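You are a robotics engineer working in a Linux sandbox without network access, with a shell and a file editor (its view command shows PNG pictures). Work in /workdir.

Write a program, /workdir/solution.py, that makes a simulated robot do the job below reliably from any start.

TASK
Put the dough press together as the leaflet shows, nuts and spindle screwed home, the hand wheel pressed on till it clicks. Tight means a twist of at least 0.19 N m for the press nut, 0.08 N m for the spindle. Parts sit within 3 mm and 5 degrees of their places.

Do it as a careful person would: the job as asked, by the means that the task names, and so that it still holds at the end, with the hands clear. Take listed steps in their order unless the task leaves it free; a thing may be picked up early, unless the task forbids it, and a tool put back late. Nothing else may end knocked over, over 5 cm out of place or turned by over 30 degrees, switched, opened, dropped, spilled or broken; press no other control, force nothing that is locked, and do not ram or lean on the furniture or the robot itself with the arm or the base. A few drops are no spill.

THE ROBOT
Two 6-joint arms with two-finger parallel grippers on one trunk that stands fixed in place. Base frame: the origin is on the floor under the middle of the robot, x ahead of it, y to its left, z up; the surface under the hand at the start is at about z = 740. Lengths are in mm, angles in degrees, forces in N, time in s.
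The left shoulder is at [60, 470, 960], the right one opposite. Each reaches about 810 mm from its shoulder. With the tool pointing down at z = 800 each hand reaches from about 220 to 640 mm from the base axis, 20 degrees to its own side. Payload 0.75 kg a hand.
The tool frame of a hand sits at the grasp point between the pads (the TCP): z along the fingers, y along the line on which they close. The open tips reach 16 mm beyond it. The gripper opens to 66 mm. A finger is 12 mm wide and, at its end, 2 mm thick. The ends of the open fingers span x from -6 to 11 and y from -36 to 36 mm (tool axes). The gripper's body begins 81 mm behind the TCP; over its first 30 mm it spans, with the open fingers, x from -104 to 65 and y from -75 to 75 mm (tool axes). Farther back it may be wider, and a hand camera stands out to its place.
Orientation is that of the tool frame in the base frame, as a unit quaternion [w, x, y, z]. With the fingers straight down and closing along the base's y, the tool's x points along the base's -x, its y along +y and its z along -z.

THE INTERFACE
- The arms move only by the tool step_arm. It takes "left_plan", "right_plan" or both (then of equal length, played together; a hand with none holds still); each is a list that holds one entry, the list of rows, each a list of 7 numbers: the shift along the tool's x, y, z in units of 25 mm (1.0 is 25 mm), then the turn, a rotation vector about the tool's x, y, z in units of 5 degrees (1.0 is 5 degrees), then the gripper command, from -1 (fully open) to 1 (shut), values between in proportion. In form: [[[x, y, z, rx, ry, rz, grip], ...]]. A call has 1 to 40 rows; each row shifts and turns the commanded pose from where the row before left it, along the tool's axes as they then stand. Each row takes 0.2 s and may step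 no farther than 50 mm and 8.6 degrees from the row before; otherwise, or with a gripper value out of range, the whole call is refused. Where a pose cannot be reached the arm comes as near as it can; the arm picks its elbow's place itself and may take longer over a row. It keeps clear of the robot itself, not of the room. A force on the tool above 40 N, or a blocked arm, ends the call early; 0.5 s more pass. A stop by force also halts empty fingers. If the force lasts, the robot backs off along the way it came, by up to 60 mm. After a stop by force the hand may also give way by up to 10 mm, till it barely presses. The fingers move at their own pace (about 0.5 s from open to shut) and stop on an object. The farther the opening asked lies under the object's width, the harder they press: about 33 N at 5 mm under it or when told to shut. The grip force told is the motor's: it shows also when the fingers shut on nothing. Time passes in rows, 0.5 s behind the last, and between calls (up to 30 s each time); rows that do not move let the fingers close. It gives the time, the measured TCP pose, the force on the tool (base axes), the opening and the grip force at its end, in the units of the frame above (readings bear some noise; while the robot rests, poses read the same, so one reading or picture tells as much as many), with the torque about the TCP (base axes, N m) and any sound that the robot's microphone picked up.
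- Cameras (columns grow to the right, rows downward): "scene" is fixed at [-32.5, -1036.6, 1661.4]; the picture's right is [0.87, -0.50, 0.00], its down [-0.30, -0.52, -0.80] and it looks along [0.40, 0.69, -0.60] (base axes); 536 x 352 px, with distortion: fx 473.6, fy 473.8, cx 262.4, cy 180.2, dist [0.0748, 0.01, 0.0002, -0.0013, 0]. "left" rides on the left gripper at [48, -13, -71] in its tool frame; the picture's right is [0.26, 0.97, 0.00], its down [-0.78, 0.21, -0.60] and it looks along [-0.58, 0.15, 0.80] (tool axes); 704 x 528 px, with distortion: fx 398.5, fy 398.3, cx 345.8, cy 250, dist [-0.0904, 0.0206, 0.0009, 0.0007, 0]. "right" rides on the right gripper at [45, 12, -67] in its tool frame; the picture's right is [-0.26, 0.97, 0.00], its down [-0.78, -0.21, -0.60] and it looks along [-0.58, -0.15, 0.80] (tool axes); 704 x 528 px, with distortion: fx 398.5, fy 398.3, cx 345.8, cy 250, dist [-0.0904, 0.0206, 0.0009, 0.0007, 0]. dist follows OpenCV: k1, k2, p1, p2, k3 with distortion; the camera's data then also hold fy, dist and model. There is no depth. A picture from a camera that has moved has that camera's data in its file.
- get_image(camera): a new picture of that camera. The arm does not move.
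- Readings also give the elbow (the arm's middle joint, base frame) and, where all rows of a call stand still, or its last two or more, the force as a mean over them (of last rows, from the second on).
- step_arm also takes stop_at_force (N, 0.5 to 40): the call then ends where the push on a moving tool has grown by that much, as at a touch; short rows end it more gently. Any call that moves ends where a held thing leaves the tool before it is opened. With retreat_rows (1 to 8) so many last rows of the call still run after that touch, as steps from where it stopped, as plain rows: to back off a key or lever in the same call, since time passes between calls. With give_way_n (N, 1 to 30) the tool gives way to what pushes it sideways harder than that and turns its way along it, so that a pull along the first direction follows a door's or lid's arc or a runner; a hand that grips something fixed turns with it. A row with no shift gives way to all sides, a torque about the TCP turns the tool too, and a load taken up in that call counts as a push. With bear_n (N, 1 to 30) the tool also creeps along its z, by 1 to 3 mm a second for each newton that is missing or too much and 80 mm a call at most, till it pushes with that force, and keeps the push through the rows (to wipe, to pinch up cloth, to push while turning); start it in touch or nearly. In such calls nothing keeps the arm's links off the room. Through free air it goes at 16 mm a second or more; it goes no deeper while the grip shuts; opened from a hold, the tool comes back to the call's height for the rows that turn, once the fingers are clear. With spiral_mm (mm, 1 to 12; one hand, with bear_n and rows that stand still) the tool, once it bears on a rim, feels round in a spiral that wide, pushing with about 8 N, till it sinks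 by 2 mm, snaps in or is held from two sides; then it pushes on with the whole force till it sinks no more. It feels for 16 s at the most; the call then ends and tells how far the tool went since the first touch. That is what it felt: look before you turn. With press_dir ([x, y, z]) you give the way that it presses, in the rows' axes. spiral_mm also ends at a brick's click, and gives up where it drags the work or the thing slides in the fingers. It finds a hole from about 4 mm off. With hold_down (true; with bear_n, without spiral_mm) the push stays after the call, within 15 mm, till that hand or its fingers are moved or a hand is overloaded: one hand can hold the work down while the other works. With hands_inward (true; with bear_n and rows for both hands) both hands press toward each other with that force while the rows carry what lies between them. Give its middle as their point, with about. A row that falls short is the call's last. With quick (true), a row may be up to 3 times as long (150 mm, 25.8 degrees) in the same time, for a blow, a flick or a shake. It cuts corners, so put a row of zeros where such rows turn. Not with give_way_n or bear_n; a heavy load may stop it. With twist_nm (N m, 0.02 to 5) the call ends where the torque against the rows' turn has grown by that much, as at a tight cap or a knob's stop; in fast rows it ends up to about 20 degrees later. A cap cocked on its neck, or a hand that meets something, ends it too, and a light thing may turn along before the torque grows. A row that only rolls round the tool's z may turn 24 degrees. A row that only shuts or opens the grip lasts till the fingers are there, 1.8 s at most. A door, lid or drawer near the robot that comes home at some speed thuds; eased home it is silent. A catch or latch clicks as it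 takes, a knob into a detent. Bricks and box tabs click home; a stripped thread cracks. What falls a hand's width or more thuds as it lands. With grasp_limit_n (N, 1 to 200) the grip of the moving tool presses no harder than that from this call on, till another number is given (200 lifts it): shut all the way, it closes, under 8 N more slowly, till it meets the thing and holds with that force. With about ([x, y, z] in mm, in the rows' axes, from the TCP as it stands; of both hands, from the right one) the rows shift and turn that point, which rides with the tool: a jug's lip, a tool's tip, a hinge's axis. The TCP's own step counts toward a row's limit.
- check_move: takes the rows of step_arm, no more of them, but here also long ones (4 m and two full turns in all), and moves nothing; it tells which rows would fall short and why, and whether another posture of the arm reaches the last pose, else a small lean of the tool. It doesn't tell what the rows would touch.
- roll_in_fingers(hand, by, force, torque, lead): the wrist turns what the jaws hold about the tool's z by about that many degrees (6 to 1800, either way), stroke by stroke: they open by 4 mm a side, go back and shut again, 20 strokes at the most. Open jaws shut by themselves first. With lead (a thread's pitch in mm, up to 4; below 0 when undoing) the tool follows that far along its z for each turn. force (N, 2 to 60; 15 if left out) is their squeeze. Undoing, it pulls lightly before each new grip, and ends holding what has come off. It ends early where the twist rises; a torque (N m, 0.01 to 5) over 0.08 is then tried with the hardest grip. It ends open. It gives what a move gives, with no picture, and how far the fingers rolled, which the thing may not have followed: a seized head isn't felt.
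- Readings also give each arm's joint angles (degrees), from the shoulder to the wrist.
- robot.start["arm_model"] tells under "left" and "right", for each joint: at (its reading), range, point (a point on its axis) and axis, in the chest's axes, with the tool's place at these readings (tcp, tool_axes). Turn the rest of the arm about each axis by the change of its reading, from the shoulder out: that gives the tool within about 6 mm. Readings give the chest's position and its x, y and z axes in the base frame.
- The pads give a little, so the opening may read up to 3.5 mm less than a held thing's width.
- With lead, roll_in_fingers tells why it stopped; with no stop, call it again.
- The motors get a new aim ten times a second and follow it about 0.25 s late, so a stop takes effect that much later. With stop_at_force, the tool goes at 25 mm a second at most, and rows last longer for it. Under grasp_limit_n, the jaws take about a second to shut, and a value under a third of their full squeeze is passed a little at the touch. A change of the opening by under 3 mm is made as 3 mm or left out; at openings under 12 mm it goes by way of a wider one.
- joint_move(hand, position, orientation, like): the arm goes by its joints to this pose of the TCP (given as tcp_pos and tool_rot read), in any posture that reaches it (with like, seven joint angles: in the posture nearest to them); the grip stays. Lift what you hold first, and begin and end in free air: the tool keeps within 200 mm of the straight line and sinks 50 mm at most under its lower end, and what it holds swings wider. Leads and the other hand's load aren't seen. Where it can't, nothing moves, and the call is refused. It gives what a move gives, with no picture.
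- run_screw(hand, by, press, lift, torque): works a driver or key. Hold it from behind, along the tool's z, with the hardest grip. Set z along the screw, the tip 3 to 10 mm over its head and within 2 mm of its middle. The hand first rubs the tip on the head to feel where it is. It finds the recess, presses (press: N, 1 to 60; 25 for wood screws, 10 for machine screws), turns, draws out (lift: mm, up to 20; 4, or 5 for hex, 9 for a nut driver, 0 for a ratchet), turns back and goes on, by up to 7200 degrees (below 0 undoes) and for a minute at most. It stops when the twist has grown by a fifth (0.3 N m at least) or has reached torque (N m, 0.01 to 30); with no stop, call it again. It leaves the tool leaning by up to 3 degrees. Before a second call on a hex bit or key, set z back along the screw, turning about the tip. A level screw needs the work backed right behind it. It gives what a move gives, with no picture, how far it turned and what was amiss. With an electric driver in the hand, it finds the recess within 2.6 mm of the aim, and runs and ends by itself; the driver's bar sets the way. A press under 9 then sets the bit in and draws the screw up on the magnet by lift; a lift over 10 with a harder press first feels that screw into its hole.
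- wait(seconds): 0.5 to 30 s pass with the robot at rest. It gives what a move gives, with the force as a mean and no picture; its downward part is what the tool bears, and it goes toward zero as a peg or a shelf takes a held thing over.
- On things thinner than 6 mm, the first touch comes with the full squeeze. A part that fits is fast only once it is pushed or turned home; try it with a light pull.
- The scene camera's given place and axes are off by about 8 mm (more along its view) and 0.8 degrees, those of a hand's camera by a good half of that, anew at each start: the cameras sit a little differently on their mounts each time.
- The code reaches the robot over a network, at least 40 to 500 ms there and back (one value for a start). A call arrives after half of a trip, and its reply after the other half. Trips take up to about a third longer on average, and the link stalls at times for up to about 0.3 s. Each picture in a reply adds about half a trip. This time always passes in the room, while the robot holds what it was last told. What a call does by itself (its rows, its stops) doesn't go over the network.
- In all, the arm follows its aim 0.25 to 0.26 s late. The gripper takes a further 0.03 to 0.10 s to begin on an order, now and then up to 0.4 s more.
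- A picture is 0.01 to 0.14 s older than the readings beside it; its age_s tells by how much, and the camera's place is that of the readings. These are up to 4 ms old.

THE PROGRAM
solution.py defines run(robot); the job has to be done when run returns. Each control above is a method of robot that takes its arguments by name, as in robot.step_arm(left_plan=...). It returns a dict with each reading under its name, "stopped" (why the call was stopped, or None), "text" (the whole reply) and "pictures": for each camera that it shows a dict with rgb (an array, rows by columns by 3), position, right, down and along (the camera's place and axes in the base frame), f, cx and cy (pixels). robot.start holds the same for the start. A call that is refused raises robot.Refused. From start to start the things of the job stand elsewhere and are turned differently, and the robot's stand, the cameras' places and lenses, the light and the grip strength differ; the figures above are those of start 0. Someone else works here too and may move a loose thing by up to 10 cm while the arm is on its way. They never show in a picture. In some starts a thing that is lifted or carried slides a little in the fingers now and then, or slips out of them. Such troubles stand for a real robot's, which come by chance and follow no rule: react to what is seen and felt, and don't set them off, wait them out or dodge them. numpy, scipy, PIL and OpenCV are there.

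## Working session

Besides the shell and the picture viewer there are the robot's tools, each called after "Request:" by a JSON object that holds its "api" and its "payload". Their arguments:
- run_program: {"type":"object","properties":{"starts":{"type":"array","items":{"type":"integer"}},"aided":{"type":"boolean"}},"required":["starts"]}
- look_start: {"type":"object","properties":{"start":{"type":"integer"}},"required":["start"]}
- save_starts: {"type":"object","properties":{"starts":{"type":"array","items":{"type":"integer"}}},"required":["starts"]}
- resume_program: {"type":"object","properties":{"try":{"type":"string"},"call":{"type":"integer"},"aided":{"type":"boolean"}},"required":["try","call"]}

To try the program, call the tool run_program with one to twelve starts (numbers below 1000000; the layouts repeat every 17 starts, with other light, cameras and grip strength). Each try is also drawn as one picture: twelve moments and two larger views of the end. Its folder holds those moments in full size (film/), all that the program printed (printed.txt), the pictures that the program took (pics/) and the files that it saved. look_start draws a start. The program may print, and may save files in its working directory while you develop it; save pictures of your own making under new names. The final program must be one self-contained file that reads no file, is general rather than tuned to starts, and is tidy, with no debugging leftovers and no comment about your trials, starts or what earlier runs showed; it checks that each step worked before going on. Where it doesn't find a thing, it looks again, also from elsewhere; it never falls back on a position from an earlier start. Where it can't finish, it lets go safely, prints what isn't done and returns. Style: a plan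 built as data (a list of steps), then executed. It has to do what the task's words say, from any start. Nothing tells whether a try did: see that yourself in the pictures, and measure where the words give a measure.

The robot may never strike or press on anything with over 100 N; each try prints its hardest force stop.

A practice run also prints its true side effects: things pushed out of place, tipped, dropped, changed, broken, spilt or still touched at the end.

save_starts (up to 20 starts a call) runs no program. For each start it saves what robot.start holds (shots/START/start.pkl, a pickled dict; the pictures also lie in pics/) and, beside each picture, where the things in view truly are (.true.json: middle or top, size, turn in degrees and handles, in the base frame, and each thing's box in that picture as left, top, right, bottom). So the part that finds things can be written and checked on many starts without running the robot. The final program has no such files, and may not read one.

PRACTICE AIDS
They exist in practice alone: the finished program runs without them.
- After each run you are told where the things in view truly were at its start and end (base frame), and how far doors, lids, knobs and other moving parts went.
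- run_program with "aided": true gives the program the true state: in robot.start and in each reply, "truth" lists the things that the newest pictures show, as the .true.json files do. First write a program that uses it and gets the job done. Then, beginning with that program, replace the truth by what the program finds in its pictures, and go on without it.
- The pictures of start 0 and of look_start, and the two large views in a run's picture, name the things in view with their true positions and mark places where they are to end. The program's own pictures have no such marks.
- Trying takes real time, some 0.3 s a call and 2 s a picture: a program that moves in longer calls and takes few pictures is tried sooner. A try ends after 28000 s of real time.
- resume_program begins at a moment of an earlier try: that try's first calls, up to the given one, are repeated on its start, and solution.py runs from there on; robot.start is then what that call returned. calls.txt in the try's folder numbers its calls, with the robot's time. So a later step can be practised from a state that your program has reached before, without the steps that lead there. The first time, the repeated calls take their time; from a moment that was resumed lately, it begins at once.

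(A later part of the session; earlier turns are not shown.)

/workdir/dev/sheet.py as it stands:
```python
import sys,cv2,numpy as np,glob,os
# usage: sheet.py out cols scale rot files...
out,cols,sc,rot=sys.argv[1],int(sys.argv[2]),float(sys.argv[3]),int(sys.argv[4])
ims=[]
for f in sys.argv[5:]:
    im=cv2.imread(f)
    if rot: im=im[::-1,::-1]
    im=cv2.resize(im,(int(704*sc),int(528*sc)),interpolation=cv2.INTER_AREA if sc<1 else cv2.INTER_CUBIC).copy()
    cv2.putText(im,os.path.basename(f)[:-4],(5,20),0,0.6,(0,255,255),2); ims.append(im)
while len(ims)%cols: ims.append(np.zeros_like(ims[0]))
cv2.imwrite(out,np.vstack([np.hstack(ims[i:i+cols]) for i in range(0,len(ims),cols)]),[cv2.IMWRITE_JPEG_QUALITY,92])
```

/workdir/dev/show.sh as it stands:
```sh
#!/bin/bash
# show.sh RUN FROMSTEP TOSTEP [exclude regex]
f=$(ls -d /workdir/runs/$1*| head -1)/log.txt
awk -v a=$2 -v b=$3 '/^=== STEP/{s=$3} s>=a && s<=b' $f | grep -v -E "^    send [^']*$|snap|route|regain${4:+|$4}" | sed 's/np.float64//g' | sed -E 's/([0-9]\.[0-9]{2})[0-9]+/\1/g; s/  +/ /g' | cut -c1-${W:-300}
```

```bash
cd /workdir; for s in 34 35 36 37 38 39; do echo "#### $s"; W=330 dev/show.sh 017_start$s 4 12 | grep -E "=== STEP|sunk|felt|TROUBLE" | cut -c1-330; done
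```

```text
#### 34
=== STEP 4 lay the noodle die in the cradle t 343.6 cpu 42.6 calls 172
 sunk 4 [ 0.09 -0.02 0.91 0.16 -0. 0.27] [-5.0, 9.6, 3.3]
=== STEP 5 lay the ribbon die in its ring t 389.8 cpu 45.28 calls 198
 sunk 3.6 [-0.74 -0.32 0.21 -0.82 1.23 0.11] [-2.5, 9.7, 4.9]
=== STEP 6 set the barrel on the die t 447.1 cpu 48.57 calls 224
 sunk 5 [ 0.14 -0.44 1.25 0.69 -0.3 0.19] [-3.0, 5.0, 7.3]
 sunk 5 [ 0.35 -1.27 0.75 0.58 -0.24 0.29] [-4.9, 10.6, 8.8]
=== STEP 7 put the piston in the barrel t 497.4 cpu 51.4 calls 251
 sunk 54.5 [-0.14 0.67 44.05 0.69 1.22 -0.02] [5.3, -9.1, 2.4]
 sunk 54.5 [-0.82 0.65 4.55 0.5 1.06 0.21] [5.8, -8.9, 2.9]
=== STEP 8 put the yoke on the studs t 551.9 cpu 54.52 calls 281
 sunk 23.7 [ 0.26 -0.77 18.4 0.02 -0.21 -0.16] [1.0, 2.2, 3.7]
 sunk 23.7 [-0.09 -0.97 0.39 -0.34 -0.12 -0.15] [1.7, 2.6, 6.3]
=== STEP 9 screw the first nut home t 601.2 cpu 57.37 calls 307
 sunk 12.2 [ 0.94 -0.49 13.04 0.02 -0.66 0.38] [3.1, 5.4, 8.4]
 sunk 12.2 [ 2.92 -0.51 12.58 0.32 -1.53 0.37] [7.1, 9.2, 14.8]
 felt 12.2 [-1.3 0.11 6.29 0.33 -3.29 0.62] [-0.7, 0.9, -0.2] ['the right tool went since the first touch: [-3.9, -2.4, -6.5]', 'stopped in row 3 (right hand): it sank and bears again, or is held from two sides; the commanded pose is now the measured one']
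=== STEP 10 screw the second nut home t 824.4 cpu 65.8 calls 429
TROUBLE the second nut slipped out of the fingers
 sunk 12.2 [ 1.33 0.43 11.45 0.03 -0.5 0.18] [6.8, 14.4, 6.5]
 sunk 12.2 [ 2.04 0.45 11.39 0.24 -1.29 0.07] [5.0, 10.4, 11.6]
 felt 12.2 [-0.18 0.84 5.23 0.31 -1.8 0.19] [0.7, 2.9, 2.3] ['the right tool went since the first touch: [-1.8, -1.5, -6.2]', 'stopped in row 3 (right hand): it sank and bears again, or is held from two sides; the commanded pose is now the measured one']
=== STEP 11 screw the spindle home t 1040.5 cpu 73.99 calls 542
 sunk 26.3 [ 0.9 0.29 28.56 -1.36 0.07 -0.08] [-6.6, -5.9, 5.3]
 sunk 26.3 [ 1.44 -1.99 28.34 -1.74 -0.95 -0.46] [-5.9, -6.4, 11.9]
 felt 26.3 [14.88 -1.21 26.15 -1.44 -0.87 -0.25] [0.0, 0.9, 8.8] ['the right tool went since the first touch: [-8.6, 10.6, -2.0]']
 sunk 26.3 [ 1.97 -0.58 28.48 -1.31 -0.21 -0.26] [-2.6, -2.9, 8.6]
 sunk 26.3 [13.16 2.56 24.49 -1.91 -1.37 0.89] [-4.0, 0.5, 12.8]
 felt 26.3 [18.95 1.04 17.65 -0.13 -0.69 -2.53] [-4.2, -3.9, 0.7] ['the right tool went since the first touch: [-1.8, 6.4, -6.3]', 'stopped in row 3 (right hand): it sank and bears again, or is held from two sides; the commanded pose is now the measured one']
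 sunk 26.3 [18.18 1.64 18.62 -1.55 -1.31 -1.6 ] [-2.4, 1.9, 4.6]
TROUBLE the fingers do not hold the spindle
TROUBLE the spindle is not at its place
TROUBLE no hand can get at the spindle
TROUBLE no hand can get at the spindle
#### 35
=== STEP 4 lay the noodle die in the cradle t 278.0 cpu 37.0 calls 156
 sunk 4 [ 0.24 -0.05 0.86 0.62 0.49 0.53] [-3.5, 10.7, 1.5]
=== STEP 5 lay the ribbon die in its ring t 315.4 cpu 40.07 calls 179
 sunk 3.6 [-0.17 0.09 1.98 0.51 0.11 0.41] [1.5, -2.6, 2.7]
 sunk 3.6 [-0.12 -0.41 1.79 0.36 0.07 0.27] [3.6, -6.0, 7.2]
 felt 3.6 [ 1.07 -0.21 2.08 -0.01 0.45 -0.56] [-11.9, 14.9, 9.0] ['the left tool went since the first touch: [0.8, 0.7, 0.0]']
 sunk 3.6 [ 0.3 -0.59 1.9 0.5 0.56 0.21] [-10.9, 19.6, 7.8]
 sunk 3.6 [ 0.33 -0.81 1.8 0.5 0.56 0.21] [-4.6, 7.3, 13.1]
 felt 3.6 [-0.15 -0.6 2.07 0.54 -0.56 0.36] [8.4, -11.7, 7.2] ['the left tool went since the first touch: [-0.9, -0.5, 0.4]']
 sunk 3.6 [ 0.35 -0.31 1.71 0.61 0.33 -0.03] [-8.5, 12.2, 7.3]
 sunk 3.6 [ 0.41 -0.44 1.61 0.61 0.33 -0.03] [-9.2, 15.5, 12.6]
 felt 3.6 [ 0.49 1.07 2.19 -2.06 -1.56 -0.67] [-8.6, 8.0, 10.0] ['the left tool went since the first touch: [-1.4, 2.1, 0.6]']
TROUBLE the ribbon die does not go in
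 sunk 3.6 [ 0.47 -0.16 1.64 0.62 0.47 0.17] [-9.5, 15.4, 6.0]
 sunk 3.6 [ 0.53 -0.29 1.54 0.62 0.47 0.18] [-2.8, 4.3, 12.3]
 sunk 3.6 [ 0.59 -0.42 1.54 0.62 0.47 0.18] [-6.2, 10.1, 17.8]
=== STEP 6 set the barrel on the die t 464.6 cpu 45.91 calls 249
 sunk 5 [ 0.67 0.33 0.81 -0.12 -0.22 -0.03] [1.2, -1.9, 11.2]
=== STEP 7 put the piston in the barrel t 504.6 cpu 48.8 calls 274
 sunk 54.5 [-0.57 0.88 47.82 0.08 0.48 -0.14] [12.5, -27.1, 2.0]
 sunk 54.5 [-0.39 1.13 9.83 -0.23 -0.11 -0.16] [6.0, -11.4, 1.3]
=== STEP 8 put the yoke on the studs t 549.6 cpu 52.39 calls 301
 sunk 23.7 [-0.63 0.15 18.14 0.22 0.59 -0.07] [1.2, 2.4, 3.9]
 sunk 23.7 [-0.71 0.67 0.83 0.32 0.82 -0.11] [3.3, 4.6, 10.7]
=== STEP 9 screw the first nut home t 596.5 cpu 55.16 calls 328
 sunk 12.2 [ 0.01 -0.58 12.82 -1.05 -0.28 0.22] [6.5, 13.8, 12.1]
 sunk 12.2 [-0.07 -2.19 12.22 -2.04 -0.33 0.27] [5.8, 11.7, 16.0]
 felt 12.2 [ 1.17 1.51 6.3 -2.32 -0.55 0.24] [-2.3, -6.0, -2.4] ['the right tool went since the first touch: [-2.8, -3.0, -5.8]', 'stopped in row 3 (right hand): it sank and bears again, or is held from two sides; the commanded pose is now the measured one']
=== STEP 10 screw the second nut home t 759.2 cpu 62.63 calls 418
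 sunk 12.2 [ 1.65 -0.27 11.93 -0.28 0. 0.32] [-0.7, -0.3, 11.7]
 sunk 12.2 [ 5.12 0.66 8.08 0.06 -1.19 0.14] [5.2, 9.1, 16.1]
 sunk 12.2 [ 3.32 1.06 3.17 0.13 -1.33 -0.03] [6.0, 11.4, 15.3]
TROUBLE the second nut is not at its place
TROUBLE no hand can get at the second nut
TROUBLE no hand can get at the second nut
TROUBLE no hand can get at the second nut
#### 36
=== STEP 4 lay the noodle die in the cradle t 266.8 cpu 42.01 calls 121
 sunk 4 [ 1.15 -2.28 3.73 -0.02 0.19 0.29] [1.4, -2.2, 6.1]
 sunk 4 [ 1.59 -1.69 2.51 -0.2 0.02 0.17] [2.7, -4.6, 14.2]
 felt 4 [ 0.54 -1.17 0.2 -0.53 -0.23 0.03] [7.7, -15.3, 6.3] ['the left tool went since the first touch: [-1.1, 0.2, -2.4]']
=== STEP 5 lay the ribbon die in its ring t 336.1 cpu 44.85 calls 149
 sunk 3.6 [ 0.49 -1.42 3.82 0.16 -0.13 0.3 ] [-1.9, 2.2, 9.0]
 sunk 3.6 [ 0.53 -1.2 0.22 0.16 -0.13 0.29] [-1.6, 3.4, 14.5]
=== STEP 6 set the barrel on the die t 398.6 cpu 48.48 calls 182
 sunk 5 [ 0.06 -0.32 0.8 -0.08 0.47 -0.07] [-7.0, 11.8, 6.5]
=== STEP 7 put the piston in the barrel t 446.0 cpu 50.71 calls 206
 sunk 54.5 [ 0.18 -0.35 45.73 -0.03 0.59 0.08] [4.0, -7.1, 3.1]
 sunk 54.5 [ 0.73 0.14 7.11 -0.04 0.23 0.05] [0.1, -2.7, 5.2]
=== STEP 8 put the yoke on the studs t 496.4 cpu 54.04 calls 230
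 sunk 23.7 [ 0.62 -0.78 17.02 0.1 -0.24 -0.02] [0.6, 0.9, 3.5]
 sunk 23.7 [ 0.55 -1.02 1. -0.02 -0.39 -0.17] [0.8, 1.4, 11.3]
=== STEP 9 screw the first nut home t 558.0 cpu 57.04 calls 257
 sunk 12.2 [ 1.78 1.32 13.36 0.29 -0.05 0.17] [3.8, 11.3, 14.1]
 sunk 12.2 [ 3.11 1.99 12.67 0.92 -1.12 0.28] [5.0, 9.8, 18.8]
 felt 12.2 [ 1.61 -0. 6.62 0.7 -0.76 0.45] [0.4, 1.4, 1.2] ['the right tool went since the first touch: [0.0, -2.5, -6.0]', 'stopped in row 3 (right hand): it sank and bears again, or is held from two sides; the commanded pose is now the measured one']
=== STEP 10 screw the second nut home t 757.1 cpu 63.5 calls 349
 sunk 12.2 [ 0.35 -0.82 7.15 -0.06 0.3 -0.23] [-0.4, -0.9, 5.1]
=== STEP 11 screw the spindle home t 948.3 cpu 70.41 calls 436
 sunk 26.3 [ 0.51 0.35 26.05 1.43 1.05 -0.13] [1.2, 14.1, 6.2]
 sunk 26.3 [ 0.71 0.67 25.99 1.86 0.78 -0.2 ] [0.1, 12.7, 12.0]
 felt 26.3 [ 1.37 0.66 12.24 2.48 0.81 1.1 ] [0.5, -0.9, 0.2] ['the right tool went since the first touch: [0.3, -1.0, -13.9]', 'stopped in row 3 (right hand): it sank and bears again, or is held from two sides; the commanded pose is now the measured one']
=== STEP 12 press the hand wheel on t 1137.6 cpu 75.95 calls 512
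 sunk 12.0 [ 0.16 -0.23 5.79 -0.02 -0.27 -0.26] [2.1, 4.0, 4.0]
 sunk 12.0 [ 0.27 -0.47 1.5 0.08 -0.39 -0.25] [4.3, 6.3, 10.1]
#### 37
=== STEP 4 lay the noodle die in the cradle t 310.2 cpu 37.64 calls 161
 sunk 4 [ 0.13 -0.33 1.6 0.15 0.13 0.39] [-6.4, 11.9, 5.2]
 sunk 4 [ 0.41 -1.17 1.58 -0.16 0.02 0.38] [-6.9, 12.6, 7.0]
 sunk 4 [ 0.46 -1.3 1.48 -0.16 0.02 0.38] [-1.1, 1.6, 16.1]
=== STEP 5 lay the ribbon die in its ring t 361.9 cpu 40.62 calls 190
 sunk 3.6 [ 0.28 1.49 0.22 -0.12 0.39 0.15] [1.6, -1.3, 3.3]
=== STEP 6 set the barrel on the die t 404.1 cpu 43.32 calls 214
 sunk 5 [ 0.84 0.21 0.68 -0.29 -0.22 0.43] [1.5, -2.6, 6.6]
=== STEP 7 put the piston in the barrel t 447.5 cpu 45.8 calls 238
 sunk 54.5 [ 0.18 -2.55 50.4 -0.17 1.2 -1.51] [-6.7, 1.3, 6.1]
TROUBLE the piston slipped out of the fingers
TROUBLE no hand can get at the piston
TROUBLE no hand can get at the piston
TROUBLE no hand can get at the piston
#### 38
=== STEP 4 lay the noodle die in the cradle t 268.4 cpu 40.99 calls 123
 sunk 4 [-0. -0.72 2.23 -0.14 0.33 0.47] [-7.2, 17.9, 8.3]
 sunk 4 [ 0.44 -0.83 2.02 -0.1 0.22 0.06] [-2.5, 4.9, 13.9]
 felt 4 [ 0.65 -0.68 -1.24 -0. 1.19 -0.12] [-13.0, 26.9, 6.9] ['the left tool went since the first touch: [0.5, -0.3, -3.3]']
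=== STEP 5 lay the ribbon die in its ring t 335.4 cpu 44.23 calls 148
 sunk 3.6 [-0.47 -0.03 1.98 0.17 0.09 0.68] [0.6, -2.3, 6.4]
 sunk 3.6 [-0.48 -0.17 1.18 0.17 0.09 0.68] [-3.9, 7.7, 14.0]
=== STEP 6 set the barrel on the die t 392.5 cpu 47.12 calls 175
 sunk 5 [ 0.69 -0.85 0.95 -0.13 0.02 -0.11] [0.8, -3.2, 7.9]
=== STEP 7 put the piston in the barrel t 441.5 cpu 49.91 calls 198
 sunk 54.5 [ 0.96 -0.22 51.36 -0.37 0.11 -0.09] [-2.7, 5.8, 1.1]
 sunk 54.5 [ 0.69 -0.57 1.9 -0.55 -0.04 -0.01] [-2.0, 4.2, 4.3]
=== STEP 8 put the yoke on the studs t 510.3 cpu 53.61 calls 229
 sunk 23.7 [ 0.56 0.42 18.91 0.71 -0.68 0.1 ] [-0.1, 0.6, 3.6]
 sunk 23.7 [ 0.72 -0.04 0.06 0.63 -0.97 0.21] [-1.3, -1.6, 7.1]
=== STEP 9 screw the first nut home t 566.5 cpu 56.58 calls 254
 sunk 12.2 [ 1.45 0.71 12.49 0.65 -0.64 -0.13] [6.7, 11.2, 10.6]
 sunk 12.2 [ 1.71 0.86 12.53 1.11 -1.13 -0.11] [4.9, 7.9, 14.6]
 felt 12.2 [-0. -1.92 6.37 1.55 -1.49 0.1 ] [1.3, 3.5, 1.8] ['the right tool went since the first touch: [-0.7, -3.4, -6.3]', 'stopped in row 3 (right hand): it sank and bears again, or is held from two sides; the commanded pose is now the measured one']
=== STEP 10 screw the second nut home t 787.5 cpu 65.06 calls 362
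TROUBLE the second nut slipped out of the fingers
 sunk 12.2 [ 2.4 1.03 11.87 0.64 -1.06 0.36] [3.1, 5.6, 15.5]
 sunk 12.2 [ 4.56 2.45 9.13 1.19 -2. 0.38] [1.1, 4.7, 17.4]
 sunk 12.2 [ 3.81 0.69 3.63 1.29 -2.22 0.4 ] [4.2, 9.2, 16.9]
TROUBLE the second nut is not at its place
TROUBLE the second nut is nowhere to be seen
TROUBLE the second nut is nowhere to be seen
#### 39
=== STEP 4 lay the noodle die in the cradle t 451.0 cpu 57.15 calls 235
 sunk 4 [ 0.52 -0.33 2.96 -0.9 -0.34 0.48] [-5.4, 9.9, 1.2]
 sunk 4 [ 0.43 -1.01 0.65 -0.9 -0.34 0.49] [-0.4, 1.0, 5.8]
=== STEP 5 lay the ribbon die in its ring t 496.3 cpu 60.22 calls 262
 sunk 3.6 [ 0.42 -1.14 2.51 0.1 0.35 0.37] [-3.6, 5.5, 6.0]
 sunk 3.6 [ 0.23 -1.33 1.71 -0.01 0.4 0.48] [0.4, -1.2, 11.8]
 felt 3.6 [ 0.28 -1.56 -2.01 0.15 0.21 0.61] [4.5, -4.3, 7.3] ['the left tool went since the first touch: [0.0, -0.5, -3.8]']
=== STEP 6 set the barrel on the die t 556.6 cpu 63.28 calls 288
 sunk 5 [ 0.35 -0.08 1.12 -0.25 0.18 0.28] [-3.0, 3.9, 3.8]
=== STEP 7 put the piston in the barrel t 604.3 cpu 65.88 calls 317
 sunk 54.5 [-0.41 0.39 45.23 -0.29 0.16 -0.1 ] [13.2, -25.0, 1.7]
 sunk 54.5 [ 0.34 0.54 10.32 -0.45 -0.54 -0.12] [7.0, -13.4, 0.6]
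=== STEP 8 put the yoke on the studs t 650.5 cpu 69.33 calls 343
 sunk 23.7 [-0.11 0.52 17.91 -0.6 -0.76 0.18] [0.9, 1.5, 4.2]
 sunk 23.7 [-0.02 0.7 0.49 -0.56 -0.79 0.47] [3.5, 5.0, 10.8]
=== STEP 9 screw the first nut home t 700.7 cpu 72.37 calls 371
 sunk 12.2 [ 0.92 0.47 12.45 0.29 -0.49 0.43] [4.4, 7.1, 11.1]
 sunk 12.2 [ 2.26 0.71 11.26 0.37 -1.35 0.61] [5.4, 9.6, 16.2]
 felt 12.2 [-0.57 0.04 6.28 1.08 -1.78 0.55] [4.7, 11.1, 4.3] ['the right tool went since the first touch: [-1.0, -3.0, -5.1]', 'stopped in row 3 (right hand): it sank and bears again, or is held from two sides; the commanded pose is now the measured one']
=== STEP 10 screw the second nut home t 876.6 cpu 79.65 calls 463
TROUBLE the second nut slipped out of the fingers
 sunk 12.2 [ 2.33 1.42 11.51 0.41 -0.41 -0.29] [4.6, 7.4, 14.0]
 sunk 12.2 [ 3.08 2.2 10.36 1.16 -1.1 -0.2 ] [5.6, 7.4, 17.1]
 felt 12.2 [ 1.73 1.34 5.51 1.18 -0.8 0.78] [-2.4, -3.0, -2.3] ['the right tool went since the first touch: [-0.9, -1.1, -4.9]', 'stopped in row 3 (right hand): it sank and bears again, or is held from two sides; the commanded pose is now the measured one']
=== STEP 11 screw the spindle home t 1076.0 cpu 87.2 calls 563
 sunk 26.3 [ 2.31 1.82 25.72 0.99 -0.8 0.36] [-1.8, -0.5, 8.4]
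 sunk 26.3 [ 3.78 2.25 25.49 1.18 -1.48 0.59] [-1.3, 0.5, 13.1]
 felt 26.3 [ 5.23 2.14 23.2 0.98 -1.21 1. ] [-3.2, -5.0, 9.9] ['the right tool went since the first touch: [1.1, 0.7, -2.3]']
 sunk 26.3 [ 7.64 2.54 22.99 1.75 -2.35 0.84] [-0.3, 2.6, 14.5]
TROUBLE the spindle is not at its place
TROUBLE no hand can get at the spindle
TROUBLE no hand can get at the spindle
TROUBLE no hand can get at the spindle
```

```bash
cd /workdir; awk '/^=== STEP/{s=$3} s==7' runs/017_start37/log.txt | sed 's/np.float64//g' | sed -E 's/([0-9]\.[0-9]{2})[0-9]+/\1/g; s/  +/ /g' | cut -c1-330 | head -70; ls runs/017_start37 | tail -30 | tr '\n' ' '
```

```text
=== STEP 7 put the piston in the barrel t 447.5 cpu 45.8 calls 238
 fetch piston 13.85 ('left', 16, (30.0), array([ 23., 57., 52., 5., 42., -10.]))
 route left [669.87 197.95 862.17] cost 0.8 room 21.48 5 1
 send 16 452.2 lag [ 0.02 0.22 1.28 -0.08 -0.11 0.08] 
 loose piston (0.72, (0.80), (1.30), 39.0) [-1.66 9.37 3.57 -0.02 0. -0.02]
 snap s023_piston
 send 8 455.2 lag [ 0.1 0.16 0.63 -0.14 -0.17 0.22] 
 loose piston (0.49, (0.80), (1.00), 68.0) [ 0.96 -0.61 -0.48 -0.23 -0.61 0.03]
 snap s024_piston
 route left [579.49 223.02 934.45] cost 0.4 room 30.0 3 1
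 send 10 458.6 lag [-0.24 1.66 2.11 0.18 -0.86 -0.11] 
 find piston [([672.0, 205.0, 744.0], 0.58, 0.95, 1.43, 100.43)]
 fetch piston 14.06 ('left', 16, (30.0), array([ 22., 56., 53., 6., 42., -11.]))
 route left [670.73 205.95 863.84] cost 0.0 room 30.0 1 1
 send 9 461.8 lag [ 0.04 0.1 0.71 -0.12 0.02 0.23] 
 loose piston (0.70, (0.75), (1.21), 34.0) [-2.55 1.09 1.83 -0.01 -0.01 -0.01]
 snap s025_piston
 send 9 465.0 lag [-0.11 0.06 0.83 -0.16 -0.31 0.22] 
 loose piston (0.59, (0.78), (1.06), 80.0) [ 0.29 -0.16 0.99 0.2 -0.2 0.01]
 snap s026_piston
 creep 11.09 [-0.42 -1.31 -8.87]
 send 5 467.3 lag [-0.18 0.23 0.65 -0.28 -0.14 0.25] 
 creep 3 [-0.98 -1.79 -8.49]
 send 5 469.0 lag [-0.17 0.03 0.98 -0.29 -0.52 0.23] 
 creep 0.5 [-0.31 -0.55 -4.98]
 send 5 470.7 lag [-0.21 0.03 0.99 -0.26 -0.52 0.17] 
 creep 0.5 [-0.21 -0.57 -0.98]
 send 3 472.4 lag [-0.22 0.08 1.02 0.09 -0.73 -0.05] 
 closed piston 14.5 28.2 [-0.85 0.07 -0.77 0.18 -0.54 -0.44]
 send 7 474.5 lag [ 0.04 2.17 1.66 -0.21 -0.55 0.11] 
 held piston 0.68 82.0 [ 0.89 -0.7 -0.92 -1.03 -1.8 0.02]
 snap s027_held
 best turn 7.98 195
 route left [275.04 37.88 962.01] cost 2.0 room 25.93 7 5
 send 25 480.7 lag [-0.11 -0.02 0.75 -0.04 -0.39 0.32] 
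 held piston 0.65 83.0 [ 0.2 -0.13 -0.38 -0.06 0.07 0.02]
 stand left 0 0.61 70.91 [ 0.46 0.53 -0.02 0.06 -0.04 0.01]
 snap s028_aim
 base barrel (0.81, 1, 1.81, 59.80) [ 0.36 -0.28 0.42 0.17 0.15 -0. ]
 truth [('ribbon die', [-0.9, -42.0, 22.0]), ('noodle die', [-1.5, 30.2, 63.0]), ('press barrel', [-1.5, 30.2, 95.0]), ('piston', [76.9, 24.2, 186.0])] believed held [ 79.27 23.81 188.24] stand [350.0, 9.0, 823.0] 143.0
 send 14 484.9 lag [ 0.59 -0.28 2.03 -0.28 -0.64 0.65] 
 held piston 0.38 82.0 [ 0.24 -0.37 -0.88 -0.35 -0.22 0.07]
 held piston 0.42 85.9 [ 1.92 -1.28 -6.55 -5.21 -8.81 0.15]
 stand left 0 0.52 55.39 [ 0.45 0.09 -0.16 0. -0.04 -0.02]
 stand left 4 0.54 59.4 [ 1.05 -0.36 -0.1 0.06 -0. -0.65]
 stand left 12 0.52 55.39 [ 0.52 0.22 -0.03 0. 0. 0.1 ]
 snap s029_aim
 send 18 490.2 lag [1.3 0.35 2.74 0.09 0.23 0.01] 
 creep 7 [11.94 -4.05 5.15]
 send 6 492.1 lag [1.53 0.38 2.55 0.1 0.18 0.06] 
 creep 4 [5.16 1.52 1.15]
 send 4 493.6 lag [1.81 0.25 2.59 0.11 0.15 0.44] 
 creep 2.5 [ 4.18 2.2 -1.36]
 send 4 495.1 lag [2.06 0.28 2.4 0.2 0.35 0.51] 
 creep 2.5 [ 3.64 2.24 -0.88]
 send 4 496.6 lag [2.25 0.38 2.08 0.3 0.61 0.62] 
 creep 2.5 [ 2.81 2.41 -0.9 ]
 send 4 498.1 lag [2.33 0.34 2.03 0.41 0.3 0.6 ] 
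 creep 2.5 [ 1.19 2.88 -1.4 ]
 send 4 499.6 lag [2.47 0.67 1.32 0.26 0.61 0.79] 
 send 6 501.5 lag [2.53 0.35 1.31 0.53 0.52 0.36] 
 sunk 54.5 [ 0.18 -2.55 50.4 -0.17 1.2 -1.51] [-6.7, 1.3, 6.1]
 send 15 505.0 lag [-0.14 -0.21 0.23 0.16 0.38 -0.17] ['heard: thud', 'stopped in row 12 (left hand): the held thing left the tool; the commanded pose is now the measured one']
TROUBLE the piston slipped out of the fingers
 route left [304.68 43.11 936.49] cost 0.4 room 25.62 3 1
 send 6 506.9 lag [ 0.03 1.14 0.73 -0.07 -0.5 0.12] 
 regain [ 0.19 1.24 1.15 -0.16 0.06 -0.12] 
 send 10 510.6 lag [-0.1 0.47 0.74 -0.11 -0.12 0.33] 
 find piston [([343.0, 84.0, 751.0], 0.19, 0.96, 0.9, 68.93), ([344.0, 27.0, 752.0], 0.34, 0.73, 0.87, 80.18), ([465.0, -150.0, 742.0], 0.56, 0.23, 0.66, 14.56)]
 find piston [([334.0, 36.0, 774.0], 0.48, 0.88, 1.3, 85.73), ([394.0, 143.0, 766.0], 0.25, 0.9, 0.92, 68.02), ([406.0, -13.0, 775.0], 0.61, 0.54, 0.88, 25.0)]
s015_aim.jpg s016_watch.jpg s017_barrel.jpg s018_barrel.jpg s019_held.jpg s020_aim.jpg s021_aim.jpg s022_watch.jpg s023_piston.jpg s024_piston.jpg s025_piston.jpg s026_piston.jpg s027_held.jpg s028_aim.jpg s029_aim.jpg s030_piston.jpg s031_piston.jpg s032_piston.jpg s033_piston.jpg s034_piston.jpg snaps.pkl solution.py state_00.pkl state_01.pkl state_02.pkl state_03.pkl state_04.pkl state_05.pkl state_06.pkl state_07.pkl 
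```

```bash
cd /workdir; python dev/sheet.py /tmp/a.jpg 2 0.75 0 runs/017_start37/s027_held.jpg runs/017_start37/s028_aim.jpg runs/017_start37/s029_aim.jpg runs/017_start37/s030_piston.jpg && echo ok
```

```text
ok
```

View /tmp/a.jpg

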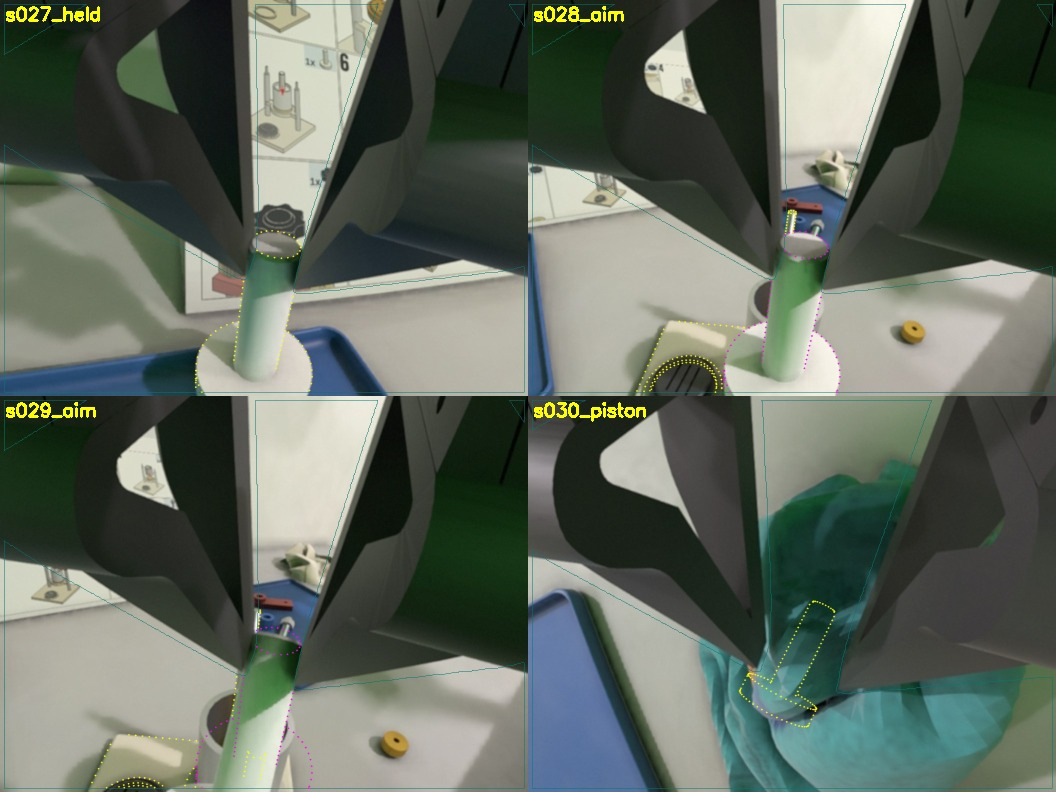

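```bash
cd /workdir; for s in 34 39 36; do echo "### $s"; awk '/^=== STEP/{s=$3} s==11' runs/017_start$s/log.txt | grep -v -E "^    send [^']*$|route|regain|creep" | sed 's/np.float64//g' | sed -E "s/\('(ribbon die|noodle die|press barrel|piston|press nut)', \[[^]]*\]\),? ?//g" | sed -E 's/([0-9]\.[0-9]{2})[0-9]+/\1/g; s/  +/ /g' | cut -c1-230 | awk '/TROUBLE|stroke/{exit} {print}' | head -60; done
```

```text
### 34
=== STEP 11 screw the spindle home t 1040.5 cpu 73.99 calls 542
 fetch spindle 11.8 ('right', 10, (70.0), array([11., 52., 65., 19., 67., 13.]))
 loose spindle (0.55, (0.80), (1.22), 86.08) [-2.21 -0.72 -1.62 -1.34 0.09 0.24]
 snap s075_spindle
 loose spindle (0.53, (0.85), (1.25), 76.09) [-1.41 -0.47 0.63 -0.54 -0.13 0.09]
 snap s076_spindle
 closed spindle 8.6 33.2 [ 0.79 0.68 -0.3 0.06 0.19 0.65]
 held spindle 0.4 60.98 [-0.11 -0.93 -4.11 -0.72 -0.04 0.12]
 snap s077_held
 best turn 5.27 150
 held spindle 0.52 60.98 [-1.4 -0.76 -0.41 -0.71 1.01 0.1 ]
 stand right 0 0 0 [ 0.02 1.87 0.71 0.04 0.07 -0.11]
 stand right 4 0.59 7.36 [-0.4 3.3 0.33 0.03 0.04 0.01]
 stand right 12 0.27 17.17 [-39.53 12.92 0.7 0.05 0.08 -7.46]
 snap s078_aim
 held spindle 0.54 60.0 [-2.04 -0.2 -0.29 0.07 1.02 -0.03]
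 stand right 0 0 0 [-0.02 0.05 0.02 0.01 -0. -0.02]
 stand right 4 0 0 [-6.38 2.52 0.87 -0.05 0.11 0.52]
 stand right 12 0.33 9.68 [-20.42 9.44 0.52 0.03 0.07 -0.36]
 snap s079_aim
 sunk 26.3 [ 0.9 0.29 28.56 -1.36 0.07 -0.08] [-6.6, -5.9, 5.3]
 sunk 26.3 [ 1.44 -1.99 28.34 -1.74 -0.95 -0.46] [-5.9, -6.4, 11.9]
 send 3 1105.9 lag [ 1.44 0.1 -0.39 1.17 -0.6 1.62] ['the right tool went since the first touch: [-8.6, 10.6, -2.0]']
 felt 26.3 [14.88 -1.21 26.15 -1.44 -0.87 -0.25] [0.0, 0.9, 8.8] ['the right tool went since the first touch: [-8.6, 10.6, -2.0]']
 best turn 5.18 150
 held spindle 0.49 59.29 [-0.96 0.69 2.25 0.44 1.24 -0.11]
 stand right 0 0 0 [-0.04 0.12 -0.01 0.01 0.01 -0.03]
 stand right 4 0 0 [ 0.12 0.03 0.03 -0. 0.01 0.02]
 stand right 12 0 0 [-19.32 5.77 0.54 0.03 0.08 2.72]
 snap s080_aim
 stand right 0 0.65 227.57 [ 1.09 -2.31 -1.34 -0.22 -0.05 0.01]
 stand right 0 0.67 241.87 [-0.58 -2.43 -0.34 -0.32 -0.04 -0.05]
 best turn 5.12 150
 held spindle 0.47 60.13 [-0.72 -0.24 -0.12 -0.19 0.51 0.01]
 stand right 0 0 0 [-0.01 0.05 -0. -0. -0. -0.01]
 stand right 4 0 0 [ 0.13 0.18 -0. 0. -0.01 -0.03]
 stand right 12 0 0 [-16.05 11.33 0.38 -0.05 -0.03 7.54]
 snap s081_aim
 held spindle 0.5 60.14 [-0.02 -0.1 -0.06 -0.09 0.01 0.01]
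 stand right 0 0 0 [-0.29 1.2 0.77 0.06 0.08 -0.05]
 stand right 4 0.69 11.24 [ 0.87 4.26 0.27 0.03 0.03 -0.15]
 stand right 12 0.29 26.49 [-27.91 10.37 0.45 0.02 0.04 -1.98]
 snap s082_aim
 sunk 26.3 [ 1.97 -0.58 28.48 -1.31 -0.21 -0.26] [-2.6, -2.9, 8.6]
 sunk 26.3 [13.16 2.56 24.49 -1.91 -1.37 0.89] [-4.0, 0.5, 12.8]
 send 3 1166.9 lag [ 1.73 -1.17 2.39 2.1 -3.03 1.88] ['the right tool went since the first touch: [-1.8, 6.4, -6.3]', 'stopped in row 3 (right hand): it sank and bears again, or is held from two sides; the commanded pose is now th
 felt 26.3 [18.95 1.04 17.65 -0.13 -0.69 -2.53] [-4.2, -3.9, 0.7] ['the right tool went since the first touch: [-1.8, 6.4, -6.3]', 'stopped in row 3 (right hand): it sank and bears again, or is held from two sides; the commanded p
 sunk 26.3 [18.18 1.64 18.62 -1.55 -1.31 -1.6 ] [-2.4, 1.9, 4.6]
 stand right 0 0.72 301.93 [-0.29 1.86 -0.63 -0.06 -0.01 -0.02]
 watch spindle (0.35, (0.57), (0.65), 75.35) [-1.2 1.85 -1.06 -1.6 -1.03 -0. ] z 153.27 tcp [ -1.33 30.89 245.5 ]
 snap s083_watch
 truth [('yoke', [0.1, 30.5, 152.0]), ('spindle', [-8.3, 32.3, 182.0])] believed held None stand [323.0, -34.0, 823.0] -23.0
 centre [ 13.53 -11.74 -3.62]
 send 7 1197.7 lag [ 8.88 0.42 -1.48 2.72 0.4 1.53] ['stopped in row 3 (right hand): the arm was blocked (hand on something outside); the commanded pose is now the measured one']
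 centre [ 15.5 -14.25 -1.35]
### 39
=== STEP 11 screw the spindle home t 1076.0 cpu 87.2 calls 563
 fetch spindle 11.88 ('right', 10, (54.99), array([20., 52., 68., 18., 78., 40.]))
 loose spindle (0.68, (0.81), (1.33), 89.01) [-1.05 -0.73 -0.49 -0.21 0.16 0.04]
 snap s066_spindle
 loose spindle (0.61, (0.75), (1.23), 90.35) [-0.38 -0.37 -0.24 0.11 0.18 -0.02]
 snap s067_spindle
 closed spindle 8.8 31.8 [ 0.36 -0.32 0.49 0.03 0.15 -0.18]
 held spindle 0.67 75.46 [-2.1 0.34 -3.54 0.22 2.3 -0.07]
 snap s068_held
 best turn 5.82 270
 held spindle 0.67 75.51 [ 0.24 -0.19 -0.13 -0.02 -0.12 0.01]
 stand right 0 0.62 30.14 [-1.09 1.03 -0.69 0.13 0.07 0.01]
 stand right 4 0.76 29.2 [-0.93 1.97 -0.23 0.03 -0.01 -0.55]
 stand right 12 0.34 94.43 [ -0.3 -39.5 0.28 -0.04 0.02 6.46]
 snap s069_aim
 held spindle 0.66 75.51 [ 0.1 -0.03 -0.03 0.04 -0.01 -0.01]
 stand right 0 0.77 27.12 [-1.34 1.61 -0.83 0.13 0. -0.09]
 stand right 4 0.67 27.73 [-0.87 2.03 -0.72 0.12 -0.02 0.87]
 stand right 12 0.29 87.63 [ 3.22 -26.17 0.13 -0.03 -0.02 -5.42]
 snap s070_aim
 sunk 26.3 [ 2.31 1.82 25.72 0.99 -0.8 0.36] [-1.8, -0.5, 8.4]
 sunk 26.3 [ 3.78 2.25 25.49 1.18 -1.48 0.59] [-1.3, 0.5, 13.1]
 send 3 1137.9 lag [-0.13 -0.12 -0.7 -0.36 -0.1 -0.93] ['the right tool went since the first touch: [1.1, 0.7, -2.3]']
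 felt 26.3 [ 5.23 2.14 23.2 0.98 -1.21 1. ] [-3.2, -5.0, 9.9] ['the right tool went since the first touch: [1.1, 0.7, -2.3]']
 sunk 26.3 [ 7.64 2.54 22.99 1.75 -2.35 0.84] [-0.3, 2.6, 14.5]
 send 15 1145.0 lag [-0.32 2.01 0.85 0.88 -0.06 -0.02] ['heard: thud']
 stand right 0 0.73 264.98 [ 0.17 -0.38 -0.31 -0.01 -0.02 -0.02]
 watch spindle (0.11, (0.33), (0.43), 77.61) [-0.2 -0.81 -2.13 0.6 -0.2 0. ] z 156.56 tcp [ 1.01 30.69 248.25]
 snap s071_watch
 truth [('yoke', [0.9, 29.1, 152.0]), ] believed held None stand [359.0, -21.0, 823.0] 114.0
 stand right 0 0.64 354.87 [-3.07 -0.76 -0.19 0.04 0.34 -0.15]
 watch spindle (0.21, (0.34), (0.48), 83.50) [ 0.23 0.16 -0.27 -0.13 -0.15 0. ] z 158.41 tcp [-22.42 89.38 277.6 ]
 snap s072_watch
 truth [('yoke', [0.9, 29.1, 152.0]), ] believed held None stand [359.0, -21.0, 823.0] 114.0
 stand right 0 0.69 376.07 [-1.25 1.38 -0.6 0.25 0.12 -0.26]
 watch spindle (0.30, (0.25), (0.50), 76.72) [-0.11 -0.35 1.29 0.3 0.46 -0. ] z 159.98 tcp [ 34.63 89.53 322.85]
 snap s073_watch
 truth [('yoke', [0.9, 29.1, 152.0]), ] believed held None stand [359.0, -21.0, 823.0] 114.0
 stand right 0 0.75 365.06 [-0.63 -1.6 0.6 0.01 0.14 -0.24]
 watch spindle (0.29, (0.15), (0.31), 74.40) [-0.26 -0.35 -0.77 0.67 -0.34 -0. ] z 157.92 tcp [-94.37 86.45 296.84]
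 snap s074_watch
 truth [('yoke', [0.9, 29.1, 152.0]), ] believed held None stand [359.0, -21.0, 823.0] 114.0
### 36
=== STEP 11 screw the spindle home t 948.3 cpu 70.41 calls 436
 fetch spindle 13.58 ('right', 22, (65.0), array([ 1., 39., 94., 16., 56., 53.]))
 loose spindle (0.63, (0.91), (1.36), 76.85) [ 0.35 0.52 0.7 5.28 -0.05 -0.93]
 snap s065_spindle
 loose spindle (0.55, (0.91), (1.29), 80.83) [-0.89 -0.43 0.27 -0.22 -0.08 0.04]
 snap s066_spindle
 closed spindle 20.5 32.7 [-0.41 -0.18 -1.34 -0.2 0.31 0.81]
 held spindle 0.55 83.85 [-0.69 0.42 -0.59 0.89 0.27 -0.2 ]
 snap s067_held
 best turn 5.42 195
 held spindle 0.61 82.9 [-0.36 0.07 -0.1 0.22 -0.28 -0.05]
 stand right 0 0.72 71.68 [ 1.43 0.02 -2.38 0.13 -0.3 -0.04]
 snap s068_aim
 truth [('yoke', [0.4, 29.4, 152.0]), ('spindle', [52.9, 59.2, 191.0])] believed held [ 51.45 60.97 191.64] stand [328.0, -10.0, 823.0] 126.0
 held spindle 0.64 81.91 [ 0.32 -0.37 0.02 -0.35 -0.19 0.08]
 stand right 0 0.74 59.14 [ 1.16 -0.13 -1.39 0.04 -0.17 0.14]
 snap s069_aim
 truth [('yoke', [0.4, 29.4, 152.0]), ('spindle', [39.7, 34.2, 196.0])] believed held [ 38.15 35.49 196.74] stand [328.0, -10.0, 823.0] 126.0
 sunk 26.3 [ 0.51 0.35 26.05 1.43 1.05 -0.13] [1.2, 14.1, 6.2]
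 sunk 26.3 [ 0.71 0.67 25.99 1.86 0.78 -0.2 ] [0.1, 12.7, 12.0]
 send 3 1019.3 lag [ 0.44 -0.21 3.34 -0.51 -2.02 1.95] ['the right tool went since the first touch: [0.3, -1.0, -13.9]', 'stopped in row 3 (right hand): it sank and bears again, or is held from two sides; the commanded pose is now
 felt 26.3 [ 1.37 0.66 12.24 2.48 0.81 1.1 ] [0.5, -0.9, 0.2] ['the right tool went since the first touch: [0.3, -1.0, -13.9]', 'stopped in row 3 (right hand): it sank and bears again, or is held from two sides; the commanded pose
 stand right 0 0.74 285.7 [-0.46 0.61 -0.45 0.02 0. 0.11]
 watch spindle (0.74, (0.72), (1.25), 77.22) [-0.05 0.48 -0.62 -1.38 0.07 0. ] z 147.32 tcp [ -0.69 29.28 240.02]
 snap s070_watch
 truth [('yoke', [0.4, 29.4, 152.0]), ('spindle', [0.4, 29.4, 175.0])] believed held None stand [328.0, -10.0, 823.0] 126.0
 centre [ 0.73 0.08 -1.13]
 centre [ 0.73 0.08 -1.13]
```

```bash
cd /workdir; python dev/sheet.py /tmp/a.jpg 3 0.6 0 runs/017_start34/s075_spindle.jpg runs/017_start34/s077_held.jpg runs/017_start34/s079_aim.jpg runs/017_start39/s066_spindle.jpg runs/017_start39/s068_held.jpg runs/017_start39/s070_aim.jpg runs/017_start36/s065_spindle.jpg runs/017_start36/s067_held.jpg runs/017_start36/s069_aim.jpg && echo ok; cat dev/sheet.py
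```

```text
ok
import sys,cv2,numpy as np,glob,os
# usage: sheet.py out cols scale rot files...
out,cols,sc,rot=sys.argv[1],int(sys.argv[2]),float(sys.argv[3]),int(sys.argv[4])
ims=[]
for f in sys.argv[5:]:
    im=cv2.imread(f)
    if rot: im=im[::-1,::-1]
    im=cv2.resize(im,(int(704*sc),int(528*sc)),interpolation=cv2.INTER_AREA if sc<1 else cv2.INTER_CUBIC).copy()
    cv2.putText(im,os.path.basename(f)[:-4],(5,20),0,0.6,(0,255,255),2); ims.append(im)
while len(ims)%cols: ims.append(np.zeros_like(ims[0]))
cv2.imwrite(out,np.vstack([np.hstack(ims[i:i+cols]) for i in range(0,len(ims),cols)]),[cv2.IMWRITE_JPEG_QUALITY,92])
```

View /tmp/a.jpg

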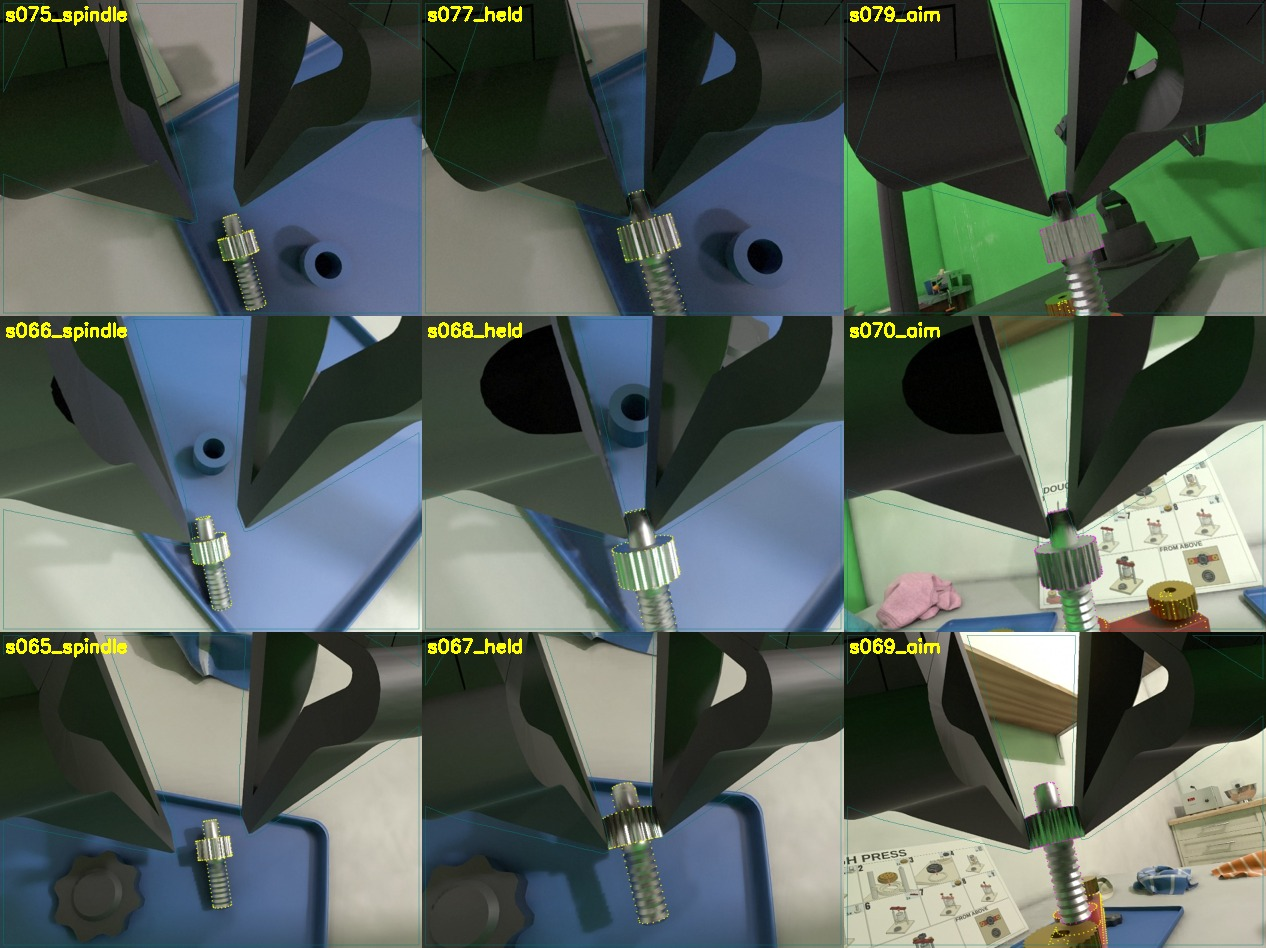

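```bash
cd /workdir; for s in 34 38 39; do echo "### $s"; awk '/^=== STEP/{s=$3} s==10' runs/017_start$s/log.txt | sed 's/np.float64//g' | sed -E 's/([0-9]\.[0-9]{2})[0-9]+/\1/g; s/  +/ /g' | cut -c1-260 | grep -B7 -A6 "slipped out" ; grep -h "find second nut" runs/017_start$s/log.txt | head -1; done; grep -l "slipped" runs/*/log.txt; grep -c "closed" runs/01[1-7]*/log.txt
```

```text
### 34
 closed second nut 24.5 33.0 [ 1.12 -0.63 -0.67 -0.27 -0.14 0.33]
 send 7 850.0 lag [ 0.15 1.9 0.08 -0.22 0.27 -0.12] 
 held second nut 0.7 59.92 [-0.38 -0.23 0.52 0.06 -0.23 -0.01]
 snap s059_held
 best turn 9.37 75
 route right [286.34 15.86 956.65] cost 1.6 room 29.25 7 3
 send 24 852.9 lag [-47.04 -19.53 54.67 0.18 -32.58 1.52] ['stopped in row 5 (right hand): the held thing left the tool; the commanded pose is now the measured one']
TROUBLE the second nut slipped out of the fingers
 route right [ 371.1 -345.68 933.43] cost 0.0 room 30.0 1 1
 regain [-0.11 1.09 0.41 -0.1 0.02 -0. ] 
 send 6 855.8 lag [-0.22 1.44 -0.14 -0. 0.06 -0.27] 
 find second nut [([434.0, -366.0, 742.0], 0.83, 0.89, 1.71, 52.05)]
 fetch second nut 18.77 ('right', 25.4, (0.0), array([ 16., 29., 111., -0., 40., 1.]))
 route right [ 435.29 -365.92 814.94] cost 0.8 room 30.0 1 5
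  find second nut [([438.0, -370.0, 741.0], 0.77, 0.87, 1.65, 45.27), ([438.0, -368.0, 742.0], 0.77, 0.86, 1.63, 41.28), ([439.0, -371.0, 742.0], 0.76, 0.84, 1.61, 39.16)]
### 38
 send 5 804.6 lag [-0.13 0.22 0.35 -0.06 -0.26 -0.17] 
 creep 0.5 [-0.55 0.91 -3.78]
 send 4 806.3 lag [-0.16 0.07 0.48 -0.06 -0.24 -0.2 ] 
 creep 0.5 [ 0.06 0.7 -1.47]
 send 3 808.0 lag [-0.18 0.16 0.4 -0.02 -0.14 -0.13] 
 closed second nut 24.6 24.6 [ 0.54 -0.62 -1.56 -0.25 -0.31 0.47]
 send 8 811.2 lag [ 0.11 2.02 0.43 -0.36 0.23 -0.06] ['stopped in row 8 (right hand): the held thing left the tool; the commanded pose is now the measured one']
TROUBLE the second nut slipped out of the fingers
 route right [ 415.09 -231.84 930.26] cost 1.2 room 30.0 7 1
 send 8 813.8 lag [ 0.03 1.03 0.8 -0.11 -0.52 0.13] 
 regain [ 0. 1.1 0.49 0.02 0.16 -0.04] 
 send 6 817.1 lag [-0.34 1.68 0.18 0.2 -0.42 -0.23] 
 find second nut [([481.0, -213.0, 742.0], 0.76, 0.73, 1.49, 30.47)]
 fetch second nut 18.77 ('right', 25.4, (0.0), array([31., 44., 82., -0., 55., 1.]))
  find second nut [([483.0, -209.0, 743.0], 0.71, 0.89, 1.6, 42.75), ([485.0, -208.0, 741.0], 0.72, 0.87, 1.59, 31.77), ([484.0, -208.0, 741.0], 0.67, 0.88, 1.55, 38.54)]
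### 39
 send 5 891.3 lag [-0.1 0.37 0.06 -0.49 0.12 0.6 ] 
 creep 0.5 [-0.03 -0.09 -3.97]
 send 4 892.8 lag [-0.13 0.31 0.03 -0.51 0.22 0.59] 
 creep 0.5 [-0.14 -0.04 -1.26]
 send 3 894.2 lag [-0.23 0.38 0.01 -0.07 0.21 -0.22] 
 closed second nut 24.4 32.0 [-0.04 0.22 -1.41 -0.2 -0.15 -0.3 ]
 send 7 896.3 lag [-0.03 2.33 0.48 -0.25 -0.53 0.54] ['stopped in row 6 (right hand): the held thing left the tool; the commanded pose is now the measured one']
TROUBLE the second nut slipped out of the fingers
 route right [ 247.42 -245.76 942.57] cost 1.2 room 30.0 7 1
 send 8 898.6 lag [-0.13 0.79 0.62 0.01 -0.48 -0.11] 
 regain [-0.07 1.27 0.39 -0.09 -0.04 0.03] 
 send 7 901.4 lag [ 0.02 1.01 0.12 -0.17 -0.39 0.1 ] 
 find second nut [([315.0, -209.0, 742.0], 0.81, 0.93, 1.73, 36.46)]
 fetch second nut 18.78 ('right', 25.4, (0.0), array([ 46., 26., 117., -0., 37., 1.]))
  find second nut [([312.0, -212.0, 741.0], 0.71, 0.91, 1.62, 40.92), ([311.0, -213.0, 741.0], 0.7, 0.91, 1.62, 38.03)]
runs/014_start2/log.txt
runs/017_start34/log.txt
runs/017_start37/log.txt
runs/017_start38/log.txt
runs/017_start39/log.txt
runs/011_start0/log.txt:6
runs/011_start7/log.txt:0
runs/012_start3/log.txt:0
runs/013_start3/log.txt:0
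runs/014_start14/log.txt:7
runs/014_start2/log.txt:5
runs/014_start7/log.txt:10
runs/016_start14/log.txt:3
runs/017_start34/log.txt:10
runs/017_start35/log.txt:8
runs/017_start36/log.txt:9
runs/017_start37/log.txt:4
runs/017_start38/log.txt:8
runs/017_start39/log.txt:9
```

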